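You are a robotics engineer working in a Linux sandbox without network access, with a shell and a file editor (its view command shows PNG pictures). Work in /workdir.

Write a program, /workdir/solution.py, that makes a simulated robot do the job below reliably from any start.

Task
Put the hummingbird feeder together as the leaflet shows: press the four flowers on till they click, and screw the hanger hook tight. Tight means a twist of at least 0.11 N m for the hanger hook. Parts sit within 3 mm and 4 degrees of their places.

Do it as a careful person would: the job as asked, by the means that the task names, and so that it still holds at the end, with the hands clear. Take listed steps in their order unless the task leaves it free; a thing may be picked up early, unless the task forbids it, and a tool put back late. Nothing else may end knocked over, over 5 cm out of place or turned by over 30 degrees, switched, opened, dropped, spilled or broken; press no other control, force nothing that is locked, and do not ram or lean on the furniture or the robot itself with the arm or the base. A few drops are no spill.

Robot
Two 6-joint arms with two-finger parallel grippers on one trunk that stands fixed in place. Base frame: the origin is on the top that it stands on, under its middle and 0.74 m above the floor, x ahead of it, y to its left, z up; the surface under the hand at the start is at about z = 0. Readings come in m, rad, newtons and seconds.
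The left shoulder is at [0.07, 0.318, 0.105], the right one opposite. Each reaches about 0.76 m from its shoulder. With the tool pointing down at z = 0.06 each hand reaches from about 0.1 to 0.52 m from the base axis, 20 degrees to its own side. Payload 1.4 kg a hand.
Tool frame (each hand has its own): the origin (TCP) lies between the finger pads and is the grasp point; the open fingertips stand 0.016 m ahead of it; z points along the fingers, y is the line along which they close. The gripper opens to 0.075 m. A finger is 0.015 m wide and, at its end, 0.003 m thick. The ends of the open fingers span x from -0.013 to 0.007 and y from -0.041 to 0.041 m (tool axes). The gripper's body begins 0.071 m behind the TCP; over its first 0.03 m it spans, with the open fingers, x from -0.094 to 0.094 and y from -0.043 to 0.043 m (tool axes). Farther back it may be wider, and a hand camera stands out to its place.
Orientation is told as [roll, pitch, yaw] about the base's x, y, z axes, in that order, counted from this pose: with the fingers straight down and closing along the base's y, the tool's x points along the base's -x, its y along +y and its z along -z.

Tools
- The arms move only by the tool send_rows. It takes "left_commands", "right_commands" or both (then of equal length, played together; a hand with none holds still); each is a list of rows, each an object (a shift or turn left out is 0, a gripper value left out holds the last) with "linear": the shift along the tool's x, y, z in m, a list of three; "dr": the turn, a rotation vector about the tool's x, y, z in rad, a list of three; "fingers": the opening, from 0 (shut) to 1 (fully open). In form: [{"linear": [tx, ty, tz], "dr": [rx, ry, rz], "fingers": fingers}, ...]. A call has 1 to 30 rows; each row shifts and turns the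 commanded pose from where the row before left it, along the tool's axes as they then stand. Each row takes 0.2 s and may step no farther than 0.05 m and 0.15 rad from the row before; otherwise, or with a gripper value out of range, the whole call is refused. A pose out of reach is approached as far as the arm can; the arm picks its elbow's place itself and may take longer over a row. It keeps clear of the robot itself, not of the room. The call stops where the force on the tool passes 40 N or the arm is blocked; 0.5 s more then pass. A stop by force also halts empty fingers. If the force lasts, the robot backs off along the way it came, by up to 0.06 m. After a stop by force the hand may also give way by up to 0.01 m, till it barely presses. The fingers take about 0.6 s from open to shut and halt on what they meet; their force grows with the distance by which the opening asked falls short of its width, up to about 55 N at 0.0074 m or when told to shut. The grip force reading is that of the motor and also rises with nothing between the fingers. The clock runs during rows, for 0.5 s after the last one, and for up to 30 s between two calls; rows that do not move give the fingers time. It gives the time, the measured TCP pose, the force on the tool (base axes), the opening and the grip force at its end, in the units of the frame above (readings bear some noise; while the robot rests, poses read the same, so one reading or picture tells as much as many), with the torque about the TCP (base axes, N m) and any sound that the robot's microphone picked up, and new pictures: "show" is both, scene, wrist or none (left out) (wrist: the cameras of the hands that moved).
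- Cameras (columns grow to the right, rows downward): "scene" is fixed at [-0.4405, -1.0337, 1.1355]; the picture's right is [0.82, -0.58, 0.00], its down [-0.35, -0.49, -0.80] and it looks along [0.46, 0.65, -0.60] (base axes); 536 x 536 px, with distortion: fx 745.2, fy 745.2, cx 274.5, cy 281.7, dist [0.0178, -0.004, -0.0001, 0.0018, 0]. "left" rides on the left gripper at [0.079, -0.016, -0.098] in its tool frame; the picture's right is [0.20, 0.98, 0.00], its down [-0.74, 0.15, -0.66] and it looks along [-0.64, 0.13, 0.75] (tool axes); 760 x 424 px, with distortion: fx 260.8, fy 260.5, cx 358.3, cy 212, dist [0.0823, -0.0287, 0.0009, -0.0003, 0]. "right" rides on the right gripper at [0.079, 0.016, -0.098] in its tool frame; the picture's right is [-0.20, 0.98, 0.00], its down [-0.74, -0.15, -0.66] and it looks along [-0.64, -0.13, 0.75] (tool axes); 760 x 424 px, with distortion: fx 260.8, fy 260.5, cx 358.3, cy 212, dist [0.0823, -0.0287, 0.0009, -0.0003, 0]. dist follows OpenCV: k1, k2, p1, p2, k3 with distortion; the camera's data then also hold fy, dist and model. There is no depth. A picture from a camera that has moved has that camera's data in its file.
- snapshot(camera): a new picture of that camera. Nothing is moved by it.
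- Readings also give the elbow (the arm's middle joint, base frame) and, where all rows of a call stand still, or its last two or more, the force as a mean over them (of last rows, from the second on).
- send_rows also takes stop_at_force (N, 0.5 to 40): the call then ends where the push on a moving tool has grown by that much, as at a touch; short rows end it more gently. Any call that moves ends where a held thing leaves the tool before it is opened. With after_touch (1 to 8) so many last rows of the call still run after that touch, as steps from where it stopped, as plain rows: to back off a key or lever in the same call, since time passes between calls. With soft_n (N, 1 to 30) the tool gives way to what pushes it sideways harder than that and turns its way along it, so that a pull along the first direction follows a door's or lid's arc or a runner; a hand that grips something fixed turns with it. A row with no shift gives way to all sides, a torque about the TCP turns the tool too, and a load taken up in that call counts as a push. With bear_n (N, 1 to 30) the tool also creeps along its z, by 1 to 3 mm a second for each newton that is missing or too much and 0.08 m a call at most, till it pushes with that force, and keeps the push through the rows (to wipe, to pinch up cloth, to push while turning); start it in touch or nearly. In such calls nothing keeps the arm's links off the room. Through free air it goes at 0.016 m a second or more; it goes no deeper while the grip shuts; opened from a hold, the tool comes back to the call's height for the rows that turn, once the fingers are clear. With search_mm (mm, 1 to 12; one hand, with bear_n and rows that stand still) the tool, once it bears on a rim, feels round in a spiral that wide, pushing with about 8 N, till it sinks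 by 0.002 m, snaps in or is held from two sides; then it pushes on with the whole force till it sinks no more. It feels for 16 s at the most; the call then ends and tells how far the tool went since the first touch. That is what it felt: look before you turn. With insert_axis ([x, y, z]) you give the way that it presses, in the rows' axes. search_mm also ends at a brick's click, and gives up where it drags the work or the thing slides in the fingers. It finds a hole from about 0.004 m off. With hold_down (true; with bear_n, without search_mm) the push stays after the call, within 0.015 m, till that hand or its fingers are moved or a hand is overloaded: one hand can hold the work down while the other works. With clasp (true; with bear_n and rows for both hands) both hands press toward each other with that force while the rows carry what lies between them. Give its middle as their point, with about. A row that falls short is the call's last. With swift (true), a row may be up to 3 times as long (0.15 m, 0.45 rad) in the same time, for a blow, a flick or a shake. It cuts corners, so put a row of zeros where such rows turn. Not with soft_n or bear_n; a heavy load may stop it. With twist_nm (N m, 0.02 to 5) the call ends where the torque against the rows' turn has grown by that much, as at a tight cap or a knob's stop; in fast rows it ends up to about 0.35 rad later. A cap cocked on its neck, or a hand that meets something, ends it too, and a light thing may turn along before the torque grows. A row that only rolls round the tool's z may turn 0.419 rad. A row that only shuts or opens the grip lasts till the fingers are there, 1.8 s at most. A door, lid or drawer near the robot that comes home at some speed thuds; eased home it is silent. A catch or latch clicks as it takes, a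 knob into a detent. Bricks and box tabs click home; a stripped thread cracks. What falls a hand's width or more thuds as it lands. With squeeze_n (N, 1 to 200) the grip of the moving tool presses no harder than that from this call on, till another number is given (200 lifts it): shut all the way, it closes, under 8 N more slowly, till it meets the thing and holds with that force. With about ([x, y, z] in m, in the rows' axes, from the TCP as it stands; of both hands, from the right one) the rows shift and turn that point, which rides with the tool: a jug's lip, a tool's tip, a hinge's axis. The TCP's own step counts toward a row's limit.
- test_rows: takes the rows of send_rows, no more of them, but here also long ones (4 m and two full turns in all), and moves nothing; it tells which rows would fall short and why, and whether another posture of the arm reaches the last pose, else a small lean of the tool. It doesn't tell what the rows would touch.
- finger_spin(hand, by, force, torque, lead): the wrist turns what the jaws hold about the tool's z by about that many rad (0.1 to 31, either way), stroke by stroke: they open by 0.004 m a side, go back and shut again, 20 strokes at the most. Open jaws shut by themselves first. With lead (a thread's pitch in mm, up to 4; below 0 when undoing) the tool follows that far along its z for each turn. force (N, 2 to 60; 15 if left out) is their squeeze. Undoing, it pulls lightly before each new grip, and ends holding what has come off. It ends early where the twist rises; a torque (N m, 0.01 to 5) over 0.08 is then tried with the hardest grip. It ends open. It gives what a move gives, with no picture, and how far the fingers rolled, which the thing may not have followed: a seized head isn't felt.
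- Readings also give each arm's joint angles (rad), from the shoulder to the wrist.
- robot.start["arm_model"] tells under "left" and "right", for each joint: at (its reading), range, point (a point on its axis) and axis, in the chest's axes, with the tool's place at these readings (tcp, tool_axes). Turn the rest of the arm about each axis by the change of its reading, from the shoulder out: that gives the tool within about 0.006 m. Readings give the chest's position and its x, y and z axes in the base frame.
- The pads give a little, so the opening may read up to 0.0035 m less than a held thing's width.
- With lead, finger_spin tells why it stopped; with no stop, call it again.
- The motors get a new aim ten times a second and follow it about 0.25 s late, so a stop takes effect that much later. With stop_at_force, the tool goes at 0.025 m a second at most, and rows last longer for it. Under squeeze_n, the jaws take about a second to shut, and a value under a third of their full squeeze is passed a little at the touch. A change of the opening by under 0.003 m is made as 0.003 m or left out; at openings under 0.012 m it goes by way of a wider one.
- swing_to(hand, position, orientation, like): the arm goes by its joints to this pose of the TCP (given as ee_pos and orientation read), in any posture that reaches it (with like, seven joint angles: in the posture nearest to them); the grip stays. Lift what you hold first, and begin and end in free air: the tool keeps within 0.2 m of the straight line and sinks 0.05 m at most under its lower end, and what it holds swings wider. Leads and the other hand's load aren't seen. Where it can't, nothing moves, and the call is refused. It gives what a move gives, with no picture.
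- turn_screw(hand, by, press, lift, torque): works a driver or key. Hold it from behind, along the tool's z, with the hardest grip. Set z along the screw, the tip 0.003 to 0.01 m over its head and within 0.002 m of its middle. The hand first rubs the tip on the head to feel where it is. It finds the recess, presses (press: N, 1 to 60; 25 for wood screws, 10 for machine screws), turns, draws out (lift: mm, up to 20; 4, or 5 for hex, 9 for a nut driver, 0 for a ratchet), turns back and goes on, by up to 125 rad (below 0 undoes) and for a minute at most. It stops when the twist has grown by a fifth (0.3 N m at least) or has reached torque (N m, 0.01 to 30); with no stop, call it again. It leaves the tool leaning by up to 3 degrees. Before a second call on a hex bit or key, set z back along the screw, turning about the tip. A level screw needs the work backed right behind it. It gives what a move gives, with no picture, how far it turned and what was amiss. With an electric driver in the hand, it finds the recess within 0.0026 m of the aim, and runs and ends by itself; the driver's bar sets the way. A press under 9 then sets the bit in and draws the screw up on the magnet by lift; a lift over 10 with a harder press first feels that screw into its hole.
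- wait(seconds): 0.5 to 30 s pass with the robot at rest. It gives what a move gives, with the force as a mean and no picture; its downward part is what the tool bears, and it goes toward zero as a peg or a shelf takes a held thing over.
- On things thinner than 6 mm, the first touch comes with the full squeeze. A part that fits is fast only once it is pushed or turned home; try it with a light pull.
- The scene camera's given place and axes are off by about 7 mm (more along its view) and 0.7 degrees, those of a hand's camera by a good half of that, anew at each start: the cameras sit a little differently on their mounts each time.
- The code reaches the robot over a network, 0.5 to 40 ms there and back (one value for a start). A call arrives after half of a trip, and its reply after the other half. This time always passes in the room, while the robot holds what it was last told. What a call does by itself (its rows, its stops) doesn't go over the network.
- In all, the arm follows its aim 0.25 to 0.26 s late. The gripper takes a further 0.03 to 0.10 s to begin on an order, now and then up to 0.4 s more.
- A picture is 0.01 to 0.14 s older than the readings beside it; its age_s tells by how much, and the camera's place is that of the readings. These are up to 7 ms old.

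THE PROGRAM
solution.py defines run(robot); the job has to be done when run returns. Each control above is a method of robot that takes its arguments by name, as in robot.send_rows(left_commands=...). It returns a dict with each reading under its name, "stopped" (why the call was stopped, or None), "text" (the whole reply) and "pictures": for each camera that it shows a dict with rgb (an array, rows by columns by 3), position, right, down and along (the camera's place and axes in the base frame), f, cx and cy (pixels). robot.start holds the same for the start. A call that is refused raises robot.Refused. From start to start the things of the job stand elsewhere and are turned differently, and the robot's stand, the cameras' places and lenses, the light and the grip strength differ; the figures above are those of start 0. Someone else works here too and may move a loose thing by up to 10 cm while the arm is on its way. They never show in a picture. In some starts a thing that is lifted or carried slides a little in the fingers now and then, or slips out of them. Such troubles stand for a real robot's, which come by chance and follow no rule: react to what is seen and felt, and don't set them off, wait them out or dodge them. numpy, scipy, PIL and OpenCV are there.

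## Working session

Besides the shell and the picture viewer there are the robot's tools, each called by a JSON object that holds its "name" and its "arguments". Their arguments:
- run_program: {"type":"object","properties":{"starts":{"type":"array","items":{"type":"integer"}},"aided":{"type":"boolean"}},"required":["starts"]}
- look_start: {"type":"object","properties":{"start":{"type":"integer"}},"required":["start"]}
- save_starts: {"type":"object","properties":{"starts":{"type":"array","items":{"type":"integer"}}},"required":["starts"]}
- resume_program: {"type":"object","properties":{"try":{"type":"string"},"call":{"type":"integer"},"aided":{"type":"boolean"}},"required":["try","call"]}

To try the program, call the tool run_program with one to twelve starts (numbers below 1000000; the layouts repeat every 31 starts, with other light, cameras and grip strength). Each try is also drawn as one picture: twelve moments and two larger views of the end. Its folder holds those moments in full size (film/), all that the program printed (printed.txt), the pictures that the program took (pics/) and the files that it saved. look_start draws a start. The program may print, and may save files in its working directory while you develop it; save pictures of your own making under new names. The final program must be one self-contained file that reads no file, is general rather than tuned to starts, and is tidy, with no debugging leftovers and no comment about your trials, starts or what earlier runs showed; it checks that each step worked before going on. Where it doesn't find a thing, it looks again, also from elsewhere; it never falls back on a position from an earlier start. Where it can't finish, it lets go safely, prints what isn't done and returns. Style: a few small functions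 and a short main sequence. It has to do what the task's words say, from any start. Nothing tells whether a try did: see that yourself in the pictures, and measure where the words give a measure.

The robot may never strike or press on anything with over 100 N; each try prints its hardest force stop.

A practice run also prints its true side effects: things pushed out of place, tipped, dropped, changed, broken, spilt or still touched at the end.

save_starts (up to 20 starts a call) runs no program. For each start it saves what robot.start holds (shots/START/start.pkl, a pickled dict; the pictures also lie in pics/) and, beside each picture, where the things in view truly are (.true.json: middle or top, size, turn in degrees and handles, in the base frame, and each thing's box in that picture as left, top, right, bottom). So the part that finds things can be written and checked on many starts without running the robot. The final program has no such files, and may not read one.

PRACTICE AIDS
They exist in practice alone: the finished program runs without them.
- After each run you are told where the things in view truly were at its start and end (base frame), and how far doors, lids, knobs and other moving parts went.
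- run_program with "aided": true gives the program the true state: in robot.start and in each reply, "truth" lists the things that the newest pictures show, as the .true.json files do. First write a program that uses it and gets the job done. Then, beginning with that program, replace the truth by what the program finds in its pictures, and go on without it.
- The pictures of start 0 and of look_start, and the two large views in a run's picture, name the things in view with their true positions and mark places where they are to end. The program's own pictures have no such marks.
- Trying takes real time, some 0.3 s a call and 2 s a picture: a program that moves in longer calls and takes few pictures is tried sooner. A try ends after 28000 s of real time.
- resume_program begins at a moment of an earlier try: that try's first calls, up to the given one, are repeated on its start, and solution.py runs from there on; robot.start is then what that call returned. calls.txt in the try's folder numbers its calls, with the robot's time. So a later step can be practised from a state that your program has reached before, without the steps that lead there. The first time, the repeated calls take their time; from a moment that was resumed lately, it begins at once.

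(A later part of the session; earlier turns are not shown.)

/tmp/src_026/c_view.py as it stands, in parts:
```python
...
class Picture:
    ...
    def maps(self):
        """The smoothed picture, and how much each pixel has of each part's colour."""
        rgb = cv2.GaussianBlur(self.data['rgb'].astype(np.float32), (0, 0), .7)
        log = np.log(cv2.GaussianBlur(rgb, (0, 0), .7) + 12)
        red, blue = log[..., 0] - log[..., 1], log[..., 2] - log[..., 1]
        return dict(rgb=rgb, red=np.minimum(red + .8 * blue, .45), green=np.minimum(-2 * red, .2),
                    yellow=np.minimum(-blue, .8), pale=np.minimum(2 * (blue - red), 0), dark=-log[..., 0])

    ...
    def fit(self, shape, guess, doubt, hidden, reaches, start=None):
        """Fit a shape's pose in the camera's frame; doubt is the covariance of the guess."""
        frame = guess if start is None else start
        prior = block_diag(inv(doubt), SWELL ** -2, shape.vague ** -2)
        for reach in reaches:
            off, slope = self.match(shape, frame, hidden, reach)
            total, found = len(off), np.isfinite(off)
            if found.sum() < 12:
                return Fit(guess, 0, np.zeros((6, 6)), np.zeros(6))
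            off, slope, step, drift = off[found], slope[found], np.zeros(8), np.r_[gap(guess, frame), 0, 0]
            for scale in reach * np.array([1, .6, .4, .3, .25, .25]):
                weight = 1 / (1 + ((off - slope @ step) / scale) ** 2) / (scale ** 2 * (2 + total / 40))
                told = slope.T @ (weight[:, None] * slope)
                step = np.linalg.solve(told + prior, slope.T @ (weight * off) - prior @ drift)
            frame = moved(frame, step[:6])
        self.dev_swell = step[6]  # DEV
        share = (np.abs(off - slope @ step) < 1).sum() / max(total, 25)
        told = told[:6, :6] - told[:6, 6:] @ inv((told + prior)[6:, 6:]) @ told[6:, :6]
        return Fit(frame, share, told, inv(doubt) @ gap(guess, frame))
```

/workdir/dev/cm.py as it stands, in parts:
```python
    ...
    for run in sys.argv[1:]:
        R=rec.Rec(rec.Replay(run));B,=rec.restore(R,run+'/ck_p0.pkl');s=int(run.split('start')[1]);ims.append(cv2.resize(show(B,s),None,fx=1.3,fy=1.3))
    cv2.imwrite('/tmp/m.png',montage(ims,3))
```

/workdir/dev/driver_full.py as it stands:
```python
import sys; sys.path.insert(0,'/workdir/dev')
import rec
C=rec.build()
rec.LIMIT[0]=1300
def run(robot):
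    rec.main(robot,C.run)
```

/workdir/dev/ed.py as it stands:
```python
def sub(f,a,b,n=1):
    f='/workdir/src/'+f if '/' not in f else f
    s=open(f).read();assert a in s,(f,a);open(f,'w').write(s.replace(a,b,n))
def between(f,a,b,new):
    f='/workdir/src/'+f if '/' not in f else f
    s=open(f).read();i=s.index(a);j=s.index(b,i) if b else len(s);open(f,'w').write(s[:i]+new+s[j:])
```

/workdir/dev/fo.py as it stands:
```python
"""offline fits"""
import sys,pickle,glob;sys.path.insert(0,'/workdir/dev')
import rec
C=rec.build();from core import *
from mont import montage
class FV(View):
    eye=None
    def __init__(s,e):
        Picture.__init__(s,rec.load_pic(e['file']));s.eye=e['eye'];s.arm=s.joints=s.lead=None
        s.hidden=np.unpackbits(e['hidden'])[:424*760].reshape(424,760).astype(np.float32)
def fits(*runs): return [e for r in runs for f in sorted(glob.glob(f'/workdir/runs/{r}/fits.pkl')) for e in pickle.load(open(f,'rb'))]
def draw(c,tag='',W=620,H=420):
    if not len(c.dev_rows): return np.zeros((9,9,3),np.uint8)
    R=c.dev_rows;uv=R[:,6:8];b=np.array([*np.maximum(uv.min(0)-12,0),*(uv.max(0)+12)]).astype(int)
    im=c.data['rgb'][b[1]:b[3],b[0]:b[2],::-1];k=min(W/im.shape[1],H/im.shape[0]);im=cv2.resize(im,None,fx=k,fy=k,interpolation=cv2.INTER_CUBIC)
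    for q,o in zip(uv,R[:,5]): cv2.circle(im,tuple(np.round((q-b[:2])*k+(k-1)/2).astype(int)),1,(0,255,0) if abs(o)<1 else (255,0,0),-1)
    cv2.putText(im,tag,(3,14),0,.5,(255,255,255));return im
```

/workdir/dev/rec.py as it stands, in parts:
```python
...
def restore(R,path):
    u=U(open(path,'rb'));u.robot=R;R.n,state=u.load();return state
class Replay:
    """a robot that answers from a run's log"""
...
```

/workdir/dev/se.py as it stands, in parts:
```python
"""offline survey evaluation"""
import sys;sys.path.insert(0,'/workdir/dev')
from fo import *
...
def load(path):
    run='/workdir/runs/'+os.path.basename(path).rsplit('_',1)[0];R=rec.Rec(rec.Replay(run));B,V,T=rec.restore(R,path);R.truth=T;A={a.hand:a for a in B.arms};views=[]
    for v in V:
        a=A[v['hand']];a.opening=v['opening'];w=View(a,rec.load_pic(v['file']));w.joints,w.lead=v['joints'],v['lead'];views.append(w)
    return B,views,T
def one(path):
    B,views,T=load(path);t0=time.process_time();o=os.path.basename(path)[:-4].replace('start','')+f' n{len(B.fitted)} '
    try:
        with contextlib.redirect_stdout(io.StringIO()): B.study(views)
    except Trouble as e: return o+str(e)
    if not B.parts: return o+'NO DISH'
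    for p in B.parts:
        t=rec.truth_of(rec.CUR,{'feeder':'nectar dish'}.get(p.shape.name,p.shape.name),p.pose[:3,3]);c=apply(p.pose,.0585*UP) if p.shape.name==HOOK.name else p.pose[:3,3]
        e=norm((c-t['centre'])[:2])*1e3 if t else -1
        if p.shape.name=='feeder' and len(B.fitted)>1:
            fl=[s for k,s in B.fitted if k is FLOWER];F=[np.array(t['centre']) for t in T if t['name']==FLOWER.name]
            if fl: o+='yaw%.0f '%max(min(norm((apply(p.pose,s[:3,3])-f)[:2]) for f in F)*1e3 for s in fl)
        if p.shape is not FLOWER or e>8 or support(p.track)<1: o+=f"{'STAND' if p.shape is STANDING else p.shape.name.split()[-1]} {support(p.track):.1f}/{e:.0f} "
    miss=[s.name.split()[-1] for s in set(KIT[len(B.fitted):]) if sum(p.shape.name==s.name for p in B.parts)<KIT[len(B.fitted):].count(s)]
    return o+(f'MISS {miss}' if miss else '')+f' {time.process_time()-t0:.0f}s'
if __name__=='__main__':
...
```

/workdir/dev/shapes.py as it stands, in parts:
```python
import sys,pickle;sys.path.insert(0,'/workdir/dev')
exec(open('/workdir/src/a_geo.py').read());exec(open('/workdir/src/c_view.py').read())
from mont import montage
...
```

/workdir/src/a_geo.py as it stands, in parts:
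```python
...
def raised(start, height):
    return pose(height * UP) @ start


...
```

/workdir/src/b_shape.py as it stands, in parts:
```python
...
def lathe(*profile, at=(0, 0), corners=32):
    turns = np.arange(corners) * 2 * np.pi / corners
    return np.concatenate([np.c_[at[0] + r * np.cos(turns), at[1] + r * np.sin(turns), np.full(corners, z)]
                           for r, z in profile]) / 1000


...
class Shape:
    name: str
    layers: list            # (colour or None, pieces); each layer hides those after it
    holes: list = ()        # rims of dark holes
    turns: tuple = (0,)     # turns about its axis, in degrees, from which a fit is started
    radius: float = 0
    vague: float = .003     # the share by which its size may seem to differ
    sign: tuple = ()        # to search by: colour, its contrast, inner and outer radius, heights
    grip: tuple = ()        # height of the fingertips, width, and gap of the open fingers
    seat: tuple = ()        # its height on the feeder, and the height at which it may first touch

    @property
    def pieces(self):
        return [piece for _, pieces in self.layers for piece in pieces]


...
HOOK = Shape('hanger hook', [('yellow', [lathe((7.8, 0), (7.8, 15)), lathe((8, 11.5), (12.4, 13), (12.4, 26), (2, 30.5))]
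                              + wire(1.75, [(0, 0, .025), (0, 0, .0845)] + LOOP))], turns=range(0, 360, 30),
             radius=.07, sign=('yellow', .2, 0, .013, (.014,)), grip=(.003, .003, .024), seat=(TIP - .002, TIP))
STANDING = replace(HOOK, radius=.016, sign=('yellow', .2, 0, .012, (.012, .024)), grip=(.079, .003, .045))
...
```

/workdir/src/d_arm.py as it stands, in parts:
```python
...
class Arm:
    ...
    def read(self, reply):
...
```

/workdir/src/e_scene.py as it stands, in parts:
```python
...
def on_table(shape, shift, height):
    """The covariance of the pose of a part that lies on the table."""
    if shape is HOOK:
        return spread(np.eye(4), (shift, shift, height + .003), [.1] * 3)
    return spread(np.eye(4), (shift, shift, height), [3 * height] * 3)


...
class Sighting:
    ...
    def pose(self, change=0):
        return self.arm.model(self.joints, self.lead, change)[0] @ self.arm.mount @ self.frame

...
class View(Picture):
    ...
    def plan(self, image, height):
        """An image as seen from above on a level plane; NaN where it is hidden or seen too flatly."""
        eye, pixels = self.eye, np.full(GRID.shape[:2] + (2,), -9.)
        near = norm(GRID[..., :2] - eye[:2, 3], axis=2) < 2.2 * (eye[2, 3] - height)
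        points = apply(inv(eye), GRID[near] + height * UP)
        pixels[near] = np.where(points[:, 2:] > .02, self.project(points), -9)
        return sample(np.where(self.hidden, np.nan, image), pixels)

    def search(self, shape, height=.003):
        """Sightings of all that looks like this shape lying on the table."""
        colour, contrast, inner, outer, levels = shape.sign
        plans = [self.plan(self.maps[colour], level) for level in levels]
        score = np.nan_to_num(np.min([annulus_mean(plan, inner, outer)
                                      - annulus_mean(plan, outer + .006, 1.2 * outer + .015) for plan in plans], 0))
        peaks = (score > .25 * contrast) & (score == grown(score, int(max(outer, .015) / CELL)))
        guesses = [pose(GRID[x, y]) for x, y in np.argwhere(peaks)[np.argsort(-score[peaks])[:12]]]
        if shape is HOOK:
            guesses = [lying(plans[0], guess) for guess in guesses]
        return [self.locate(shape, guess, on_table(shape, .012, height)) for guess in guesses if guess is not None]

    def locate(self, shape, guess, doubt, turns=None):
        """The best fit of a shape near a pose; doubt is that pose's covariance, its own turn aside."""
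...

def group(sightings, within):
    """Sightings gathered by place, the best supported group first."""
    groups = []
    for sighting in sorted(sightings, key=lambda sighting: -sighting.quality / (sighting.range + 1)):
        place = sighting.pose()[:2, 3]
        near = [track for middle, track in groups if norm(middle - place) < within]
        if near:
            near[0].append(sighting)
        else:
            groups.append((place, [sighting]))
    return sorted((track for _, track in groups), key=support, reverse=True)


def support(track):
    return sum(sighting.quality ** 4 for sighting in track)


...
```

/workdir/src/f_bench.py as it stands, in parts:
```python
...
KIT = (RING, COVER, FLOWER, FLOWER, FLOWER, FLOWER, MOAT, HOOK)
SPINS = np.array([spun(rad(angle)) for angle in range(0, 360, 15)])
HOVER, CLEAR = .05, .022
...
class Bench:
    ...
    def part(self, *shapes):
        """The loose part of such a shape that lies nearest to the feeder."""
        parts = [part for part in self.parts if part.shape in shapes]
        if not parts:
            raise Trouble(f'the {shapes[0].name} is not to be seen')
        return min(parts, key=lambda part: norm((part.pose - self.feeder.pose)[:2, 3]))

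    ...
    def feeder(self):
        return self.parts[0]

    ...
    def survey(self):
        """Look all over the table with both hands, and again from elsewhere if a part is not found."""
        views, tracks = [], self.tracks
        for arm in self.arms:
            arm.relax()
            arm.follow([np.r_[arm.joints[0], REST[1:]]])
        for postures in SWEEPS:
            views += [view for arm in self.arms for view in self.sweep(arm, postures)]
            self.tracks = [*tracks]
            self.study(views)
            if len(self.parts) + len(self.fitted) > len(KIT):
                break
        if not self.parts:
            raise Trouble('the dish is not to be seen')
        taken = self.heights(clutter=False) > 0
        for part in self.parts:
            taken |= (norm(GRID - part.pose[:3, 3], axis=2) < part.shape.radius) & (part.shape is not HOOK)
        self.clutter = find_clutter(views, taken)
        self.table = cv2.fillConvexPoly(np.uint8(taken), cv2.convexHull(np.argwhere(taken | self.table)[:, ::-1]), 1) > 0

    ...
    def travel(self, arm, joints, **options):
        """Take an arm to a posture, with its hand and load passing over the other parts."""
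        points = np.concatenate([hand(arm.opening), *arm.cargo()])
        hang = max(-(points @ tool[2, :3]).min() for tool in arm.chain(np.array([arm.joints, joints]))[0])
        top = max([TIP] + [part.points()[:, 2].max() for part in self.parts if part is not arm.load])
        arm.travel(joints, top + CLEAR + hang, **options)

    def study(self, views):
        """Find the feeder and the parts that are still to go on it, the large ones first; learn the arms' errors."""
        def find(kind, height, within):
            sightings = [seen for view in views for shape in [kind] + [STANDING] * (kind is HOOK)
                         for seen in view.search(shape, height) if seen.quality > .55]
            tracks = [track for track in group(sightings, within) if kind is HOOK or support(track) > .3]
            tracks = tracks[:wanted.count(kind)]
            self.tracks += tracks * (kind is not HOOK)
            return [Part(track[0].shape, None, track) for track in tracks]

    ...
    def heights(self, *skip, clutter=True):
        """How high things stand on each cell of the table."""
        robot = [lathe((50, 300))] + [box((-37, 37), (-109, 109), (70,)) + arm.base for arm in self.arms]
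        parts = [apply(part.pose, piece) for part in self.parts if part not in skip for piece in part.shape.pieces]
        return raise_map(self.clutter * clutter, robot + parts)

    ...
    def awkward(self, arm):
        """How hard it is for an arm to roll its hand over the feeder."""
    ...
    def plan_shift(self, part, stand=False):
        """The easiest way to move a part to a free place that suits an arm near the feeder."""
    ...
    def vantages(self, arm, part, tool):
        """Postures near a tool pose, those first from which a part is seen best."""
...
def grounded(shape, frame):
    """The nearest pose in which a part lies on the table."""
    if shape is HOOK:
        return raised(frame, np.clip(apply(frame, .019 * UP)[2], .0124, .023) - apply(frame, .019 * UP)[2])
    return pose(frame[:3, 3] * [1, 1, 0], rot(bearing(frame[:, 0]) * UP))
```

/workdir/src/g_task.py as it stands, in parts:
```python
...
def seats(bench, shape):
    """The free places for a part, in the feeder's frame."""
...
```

```bash
cd /workdir && python - <<'E'
import sys;sys.path.insert(0,'/workdir/dev')
from ed import *
sub('e_scene.py','''        plans = [self.plan(self.maps[colour], level) for level in levels]
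''','''        image = np.maximum(self.maps[colour], np.percentile(self.maps[colour][self.hidden == 0], 20))
        plans = [self.plan(image, level) for level in levels]
''')
sub('b_shape.py','''    sign: tuple = () ''','''    least: int = 25         # the fewest points of its outline that tell it from other things
    sign: tuple = () ''')
sub('b_shape.py',"""             radius=.07, sign=""","""             radius=.07, least=90, sign=""")
sub('c_view.py','max(total, 25)','max(total, shape.least)')
sub('f_bench.py','''        def find(kind, height, within):
            sightings = [seen for view in views for shape in [kind] + [STANDING] * (kind is HOOK)
                         for seen in view.search(shape, height) if seen.quality > .55]
            tracks = [track for track in group(sightings, within) if kind is HOOK or support(track) > .3]
            tracks = tracks[:wanted.count(kind)]
''','''        def check(seen, height):
            guess, doubt = grounded(seen.shape, seen.pose()), on_table(seen.shape, .012, height)
            return rank([seen] + [view.locate(seen.shape, guess, doubt, (0,)) for view in views if view.joints is not seen.joints])

        def find(kind, height, within):
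            shapes, count = [kind] + [STANDING] * (kind is HOOK), wanted.count(kind)
            tracks = group([seen for view in views for shape in shapes for seen in view.search(shape, height)], within)
            tracks = [track if support(track) > 1.5 else check(track[0], height) for track in tracks[:count + 3]]
            print('   ', kind.name, [round(support(t), 2) for t in tracks])  # DEV
            tracks = [track for track in sorted(tracks, key=support, reverse=True)[:count] if support(track) > .2]
''')
between('e_scene.py','def group(','def support','''def rank(sightings):
    """The sightings that are good enough, the best first."""
    return sorted((seen for seen in sightings if seen.quality > .45), key=lambda seen: -seen.quality / (seen.range + 1))


def group(sightings, within):
    """Sightings gathered by place, the best supported group first."""
    groups = []
    for sighting in rank(sightings):
        place = sighting.pose()[:2, 3]
        near = [track for middle, track in groups if norm(middle - place) < within]
        if near:
            near[0].append(sighting)
        else:
            groups.append((place, [sighting]))
    return sorted((track for _, track in groups), key=support, reverse=True)


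''')
s=open('/workdir/dev/se.py').read()
s=s.replace("with contextlib.redirect_stdout(io.StringIO()): B.study(views)","with contextlib.redirect_stdout(out:=io.StringIO()): B.study(views)").replace("    return o+(f'MISS","    o+=' '.join(l.split()[1][:2]+l[l.index('['):] for l in out.getvalue().split('\\n') if l.startswith('    ') and ('hook' in l or 'moat' in l or 'flower' in l))\n    return o+(f'MISS")
open('/workdir/dev/se.py','w').write(s)
E
time python dev/se.py 024_ 11_ t2_6 t3_ t4_6 t5_ t1_5 t6_5 t8_4 t9_3 t9_6 t10_2 t10_6 t7_6
```

```text
024_0_70 n0 dish 4.3/6 ring 2.3/7 cover 6.6/8 moat 4.9/5 hook 0.6/2 fl[6.85, 6.16, 5.25, 4.69, 0.72, 0.12, 0.06] mo[4.92, 0.2] ho[0.63, 0.1, 0.12] 16s
024_12_67 n0 dish 4.6/13 ring 3.3/22 cover 6.0/11 flower 7.2/12 flower 5.2/9 flower 4.6/12 moat 1.7/32 hook 0.8/37 fl[7.24, 5.18, 4.57, 2.38, 0.54] mo[1.72, 0.07] ho[0.77, 0.11, 0.1] 18s
024_22_72 n0 dish 5.3/10 ring 4.3/8 cover 6.2/9 flower 3.7/8 moat 3.2/10 hook 0.5/11 fl[5.13, 5.02, 3.84, 3.65, 0.44, 0.17] mo[3.21, 0.05] ho[0.52] 16s
024_30_66 n0 dish 2.9/7 ring 3.6/8 cover 7.0/6 flower 2.8/9 moat 1.7/9 hook 0.4/7 fl[6.92, 4.15, 3.92, 2.75, 0.45, 0.13, 0.1] mo[1.73, 0.05] ho[0.45] 15s
026_10_230 n2 feeder 3.2/5 moat 1.1/11 hook 0.3/15 fl[5.63, 4.96, 4.66, 4.38, 0.61, 0.17, 0.17] mo[1.11] ho[0.26] 16s
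026_10_66 n0 dish 4.9/3 ring 2.4/9 cover 6.3/12 moat 1.0/9 hook 0.4/14 fl[5.58, 5.13, 4.74, 1.94, 0.72, 0.07, 0.07] mo[1.02] ho[0.41] 16s
026_11_303 n5 yaw13 feeder 2.3/12 moat 1.8/14 hook 0.3/12 fl[3.21, 0.32, 0.1] mo[1.78, 0.05] ho[0.27] 16s
026_11_560 n8 yaw10 feeder 1.9/10  6s
026_11_64 n0 dish 5.2/12 ring 2.3/13 cover 6.5/11 flower 6.2/11 flower 4.6/12 flower 3.4/12 moat 1.2/14 fl[6.22, 4.58, 3.4, 3.37, 0.33, 0.05] mo[1.22] ho[0.2]MISS ['hook'] 16s
026_1_530 n7 yaw12 feeder 1.6/11 ho[]MISS ['hook'] 10s
026_2_66 n0 dish 3.6/11 ring 2.4/9 cover 5.8/16 flower 3.9/16 flower 1.5/16 flower 1.3/18 moat 1.1/13 hook 1.3/9 fl[6.45, 3.89, 1.45, 1.34, 0.1, 0.11, 0.05] mo[1.06, 0.12] ho[1.35] 18s
026_3_345 n5 yaw16 feeder 2.9/16 flower 4.8/17 moat 3.0/17 hook 0.3/17 fl[4.8, 0.49] mo[2.98, 0.27, 0.23, 0.13] ho[0.27, 0.04] 14s
026_3_66 n0 dish 3.0/17 ring 1.8/19 cover 7.7/16 flower 7.0/16 flower 4.3/15 flower 3.1/18 flower 3.0/17 moat 2.8/11 hook 0.3/15 fl[6.96, 4.26, 3.06, 2.98, 0.41, 0.09, 0.05] mo[2.8, 0.21, 0.1] ho[0.26] 17s
026_4_65 n0 dish 4.1/18 ring 3.1/19 cover 5.4/18 flower 6.2/18 flower 3.5/17 flower 2.2/13 flower 1.3/14 moat 3.5/14 hook 2.6/16 fl[6.22, 3.53, 2.21, 1.27, 0.26, 0.15, 0.13] mo[3.55, 0.04] ho[2.56] 19s
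026_5_402 n7 yaw19 feeder 1.6/15 hook 0.4/31 ho[0.36] 10s
026_5_508 n7 yaw23 feeder 5.3/18 hook 2.3/15 ho[2.26] 9s
026_5_570 n7 yaw19 feeder 1.7/15 hook 2.0/14 ho[2.03] 11s
026_5_67 n0 dish 2.5/16 ring 3.2/18 cover 5.9/20 flower 6.2/10 flower 4.5/18 flower 3.8/14 moat 2.3/27 hook 0.4/30 fl[6.55, 6.19, 4.47, 3.78, 0.65, 0.2] mo[2.31, 0.24] ho[0.41] 16s
026_6_545 n7 yaw4 feeder 2.3/4 ho[0.06, 0.05]MISS ['hook'] 12s
026_7_65 n0 dish 4.1/10 ring 1.5/8 cover 6.9/16 flower 3.8/11 flower 3.4/13 flower 3.0/11 flower 2.9/15 moat 3.6/7 hook 0.7/11 fl[3.84, 3.36, 3.0, 2.87, 0.9, 0.21, 0.21] mo[3.57, 0.19] ho[0.73, 0.05, 0.1] 16s
026_8_456 n7 yaw13 feeder 2.9/11 ho[]MISS ['hook'] 10s
026_9_317 n5 yaw9 feeder 1.8/8 moat 1.9/15 fl[3.3, 0.4] mo[1.93, 0.05] ho[0.05]MISS ['hook'] 13s
026_9_65 n0 dish 6.7/10 ring 1.6/10 cover 8.0/10 moat 1.6/17 fl[5.49, 4.85, 3.84, 3.34, 0.47] mo[1.56, 0.2] ho[0.07, 0.05]MISS ['hook'] 16s
real	3m16.072s
user	5m31.479s
sys	0m1.264s
```

```bash
cd /workdir && python - <<'E'
import sys;sys.path.insert(0,'/workdir/dev')
from ed import *
sub('f_bench.py','''            if len(self.parts) + len(self.fitted) > len(KIT):
                break
''','''            sure = [part for part in self.parts if support(part.track) > (.3 if part.shape.name == HOOK.name else 1)]
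            if len(sure) + len(self.fitted) > len(KIT):
                break
''')
E
cat > /tmp/g.py <<'E'
import sys;sys.path.insert(0,'/workdir/dev')
from se import *
import core
for run in sys.argv[1:]:
    run='/workdir/runs/'+run;R=rec.Rec(rec.Replay(run));B,=rec.restore(R,run+'/ck_p0.pkl');print(run,[round(B.awkward(a),1) for a in B.arms])
    for p in B.parts:
        t0=time.time();o=f'{p.shape.name} {p.pose[:2,3].round(2)}'
        if p is not B.feeder:
            if p.shape is HOOK: P=B.plan_shift(p,stand=True)
            else: P=B.plan(p,np.concatenate([B.feeder.pose@s@SPINS for s in seats(B,p.shape)]),TIP+CLEAR-p.shape.seat[0],lean=4)
            o+=f' direct {P.cost:.2f} {P.arm and P.arm.hand} {np.degrees(P.pitch):.0f} {time.time()-t0:.1f}s'
        t0=time.time();P=B.plan_shift(p);o+=f' shift {P.cost:.2f} {np.degrees(P.pitch):.0f} {time.time()-t0:.1f}s'
        if P.arm:
            a=P.arm;a.follow=lambda *x,**k:0
            with contextlib.redirect_stdout(out:=io.StringIO()): J=B.vantages(a,p,raised(P.grasp,HOVER));B.travel(a,J[0])
            o+=out.getvalue().replace('\n','')
        print('  ',o)
E
python /tmp/g.py 026_start9 026_start4 026_start7
```

```text
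/workdir/runs/026_start9 [0.0, inf]
   nectar dish [0.31 0.08] shift 0.67 10 1.1s   vantage [0.04 0.   0.  ] -0.9   routes [0.0, 0.0, 0.0, 0.0, 0.0, 0.0]
   perch ring [0.45 0.27] direct 0.32 left 0 0.2s shift 0.69 0 1.3s   vantage [0. 0. 0.] -0.78   routes [0.0, 0.0, 0.0, 0.0, 0.0, 0.0]
   feeder cover [ 0.18 -0.05] direct 0.44 left 10 0.2s shift 0.78 10 1.7s   vantage [0.04 0.   0.04] -0.87   routes [0.0, 0.0, 0.0, 0.0, 0.0, 0.0]
   feeder flower [0.19 0.27] direct 0.40 left -10 0.2s shift 0.45 0 0.9s   vantage [0. 0. 0.] -0.95   routes [0.0, 0.0, 0.0, 0.0, 0.0, 0.0]
   feeder flower [0.14 0.13] direct 0.27 left 0 0.3s shift 0.33 0 0.5s   vantage [0. 0. 0.] -0.97   routes [0.0, 0.0, 0.0, 0.0, 0.0, 0.0]
   feeder flower [0.24 0.2 ] direct 0.25 left 10 0.2s shift 0.33 0 0.5s   vantage [0. 0. 0.] -0.98   routes [0.0, 0.0, 0.0, 0.0, 0.0, 0.0]
   feeder flower [-0.02  0.12] direct 1.44 left 30 0.2s shift 1.13 30 1.6s   vantage [0. 0. 0.] -0.93   routes [0.0, 0.0, 0.0, 0.0, 0.0, 0.0]
   ant moat [0.58 0.51] direct 1.34 left 30 0.1s shift 1.09 30 0.5s   vantage [0. 0. 0.] -0.94   routes [0.0, 0.0, 0.008, 0.0, 0.0, 0.0]
/workdir/runs/026_start4 [inf, 0.0]
   nectar dish [ 0.28 -0.23] shift 0.36 10 1.1s   vantage [0.04 0.   0.  ] -0.9   routes [0.0, 0.0, 0.0, 0.0, 0.0, 0.0]
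   perch ring [0.29 0.02] direct 0.26 right 0 0.3s shift 0.63 0 3.1s   vantage [0.04 0.06 0.04] -0.73   routes [0.0, 0.0, 0.0, 0.0, 0.0, 0.0]
   feeder cover [ 0.35 -0.45] direct 0.38 right 0 0.1s shift 0.59 0 0.9s   vantage [0. 0. 0.] -0.91   routes [0.0, 0.0, 0.0, 0.0, 0.0, 0.0]
   feeder flower [ 0.09 -0.12] direct 0.18 right 0 0.2s shift 0.34 0 1.1s   vantage [0. 0. 0.] -0.96   routes [0.0, 0.0, 0.0, 0.0, 0.0, 0.0]
   feeder flower [ 0.2  -0.37] direct 0.17 right 0 0.2s shift 0.32 0 0.6s   vantage [0. 0. 0.] -0.97   routes [0.0, 0.0, 0.0, 0.0, 0.0, 0.0]
   feeder flower [ 0.25 -0.65] direct 0.34 right 10 0.2s shift 0.47 10 1.0s   vantage [0. 0. 0.] -0.96   routes [0.0, 0.0, 0.0, 0.0, 0.0, 0.0]
   feeder flower [ 0.13 -0.48] direct 0.21 right 0 0.1s shift 0.36 0 0.5s   vantage [0. 0. 0.] -0.98   routes [0.0, 0.0, 0.0, 0.0, 0.0, 0.0]
   ant moat [-0.02 -0.16] direct 0.56 right 10 0.2s shift 0.73 10 2.0s   vantage [0. 0. 0.] -0.96   routes [0.0, 0.0, 0.0, 0.0, 0.0, 0.0]
   hanger hook [0.1  0.07] direct 4.62 left 33 0.8s shift 3.37 10 1.2s   vantage [0. 0. 0.] -0.92   routes [0.002, 0.002, 0.002, 0.002, 0.002, 0.002]
/workdir/runs/026_start7 [0.0, 0.4]
   nectar dish [0.25 0.05] shift 0.50 10 1.6s   vantage [0.04 0.   0.  ] -0.9   routes [0.0, 0.0, 0.0, 0.0, 0.0, 0.0]
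   perch ring [0.38 0.26] direct 0.28 left 0 0.2s shift 10000.10 0 1.1s   vantage [0. 0. 0.] -0.79   routes [0.0, 0.0, 0.0, 0.0, 0.0, 0.0]
   feeder cover [ 0.36 -0.27] direct 0.52 right 10 0.1s shift 1.54 0 1.1s   vantage [0. 0. 0.] -0.85   routes [0.0, 0.0, 0.0, 0.0, 0.0, 0.0]
   feeder flower [ 0.1  -0.05] direct 2.05 right 40 0.2s shift 1.52 40 2.9s   vantage [0. 0. 0.] -0.96   routes [0.0, 0.0, 0.0, 0.0, 0.0, 0.0]
   feeder flower [0.45 0.08] direct 0.35 left 10 0.2s shift 0.80 10 1.2s   vantage [0. 0. 0.] -0.94   routes [0.0, 0.0, 0.0, 0.0, 0.0, 0.0]
   feeder flower [ 0.39 -0.13] direct 0.27 right 10 0.2s shift 0.87 0 1.6s   vantage [0. 0. 0.] -0.95   routes [0.0, 0.0, 0.0, 0.0, 0.0, 0.0]
   feeder flower [ 0.38 -0.06] direct 0.33 right 10 0.2s shift 0.89 10 2.6s   vantage [0. 0. 0.] -0.97   routes [0.0, 0.0, 0.0, 0.0, 0.0, 0.0]
   ant moat [0.05 0.1 ] direct 2.49 left 30 0.2s shift 2.15 40 1.9s   vantage [0. 0. 0.] -0.94   routes [0.0, 0.0, 0.0, 0.0, 0.0, 0.0]
   hanger hook [0.42 0.24] direct inf None 0 0.6s shift 3.63 20 4.3s   vantage [0.04 0.   0.  ] -0.92   routes [0.0, 0.0, 0.0, 0.0, 0.0, 0.0]
```

```bash
cd /workdir && python - <<'E'
import sys;sys.path.insert(0,'/workdir/dev')
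from ed import *
sub('f_bench.py','''        robot = [lathe((50, 300))] + [box((-37, 37), (-109, 109), (70,)) + arm.base for arm in self.arms]
''','''        robot = [lathe((50, 60)), lathe((20, 300))] + [box((-37, 37), (-109, 109), [70]) + arm.base for arm in self.arms]
''')
E
cp dev/driver_full.py solution.py; sed -i 's/LIMIT\[0\]=1300/LIMIT[0]=1200/' solution.py
```

```text
(no output)
```

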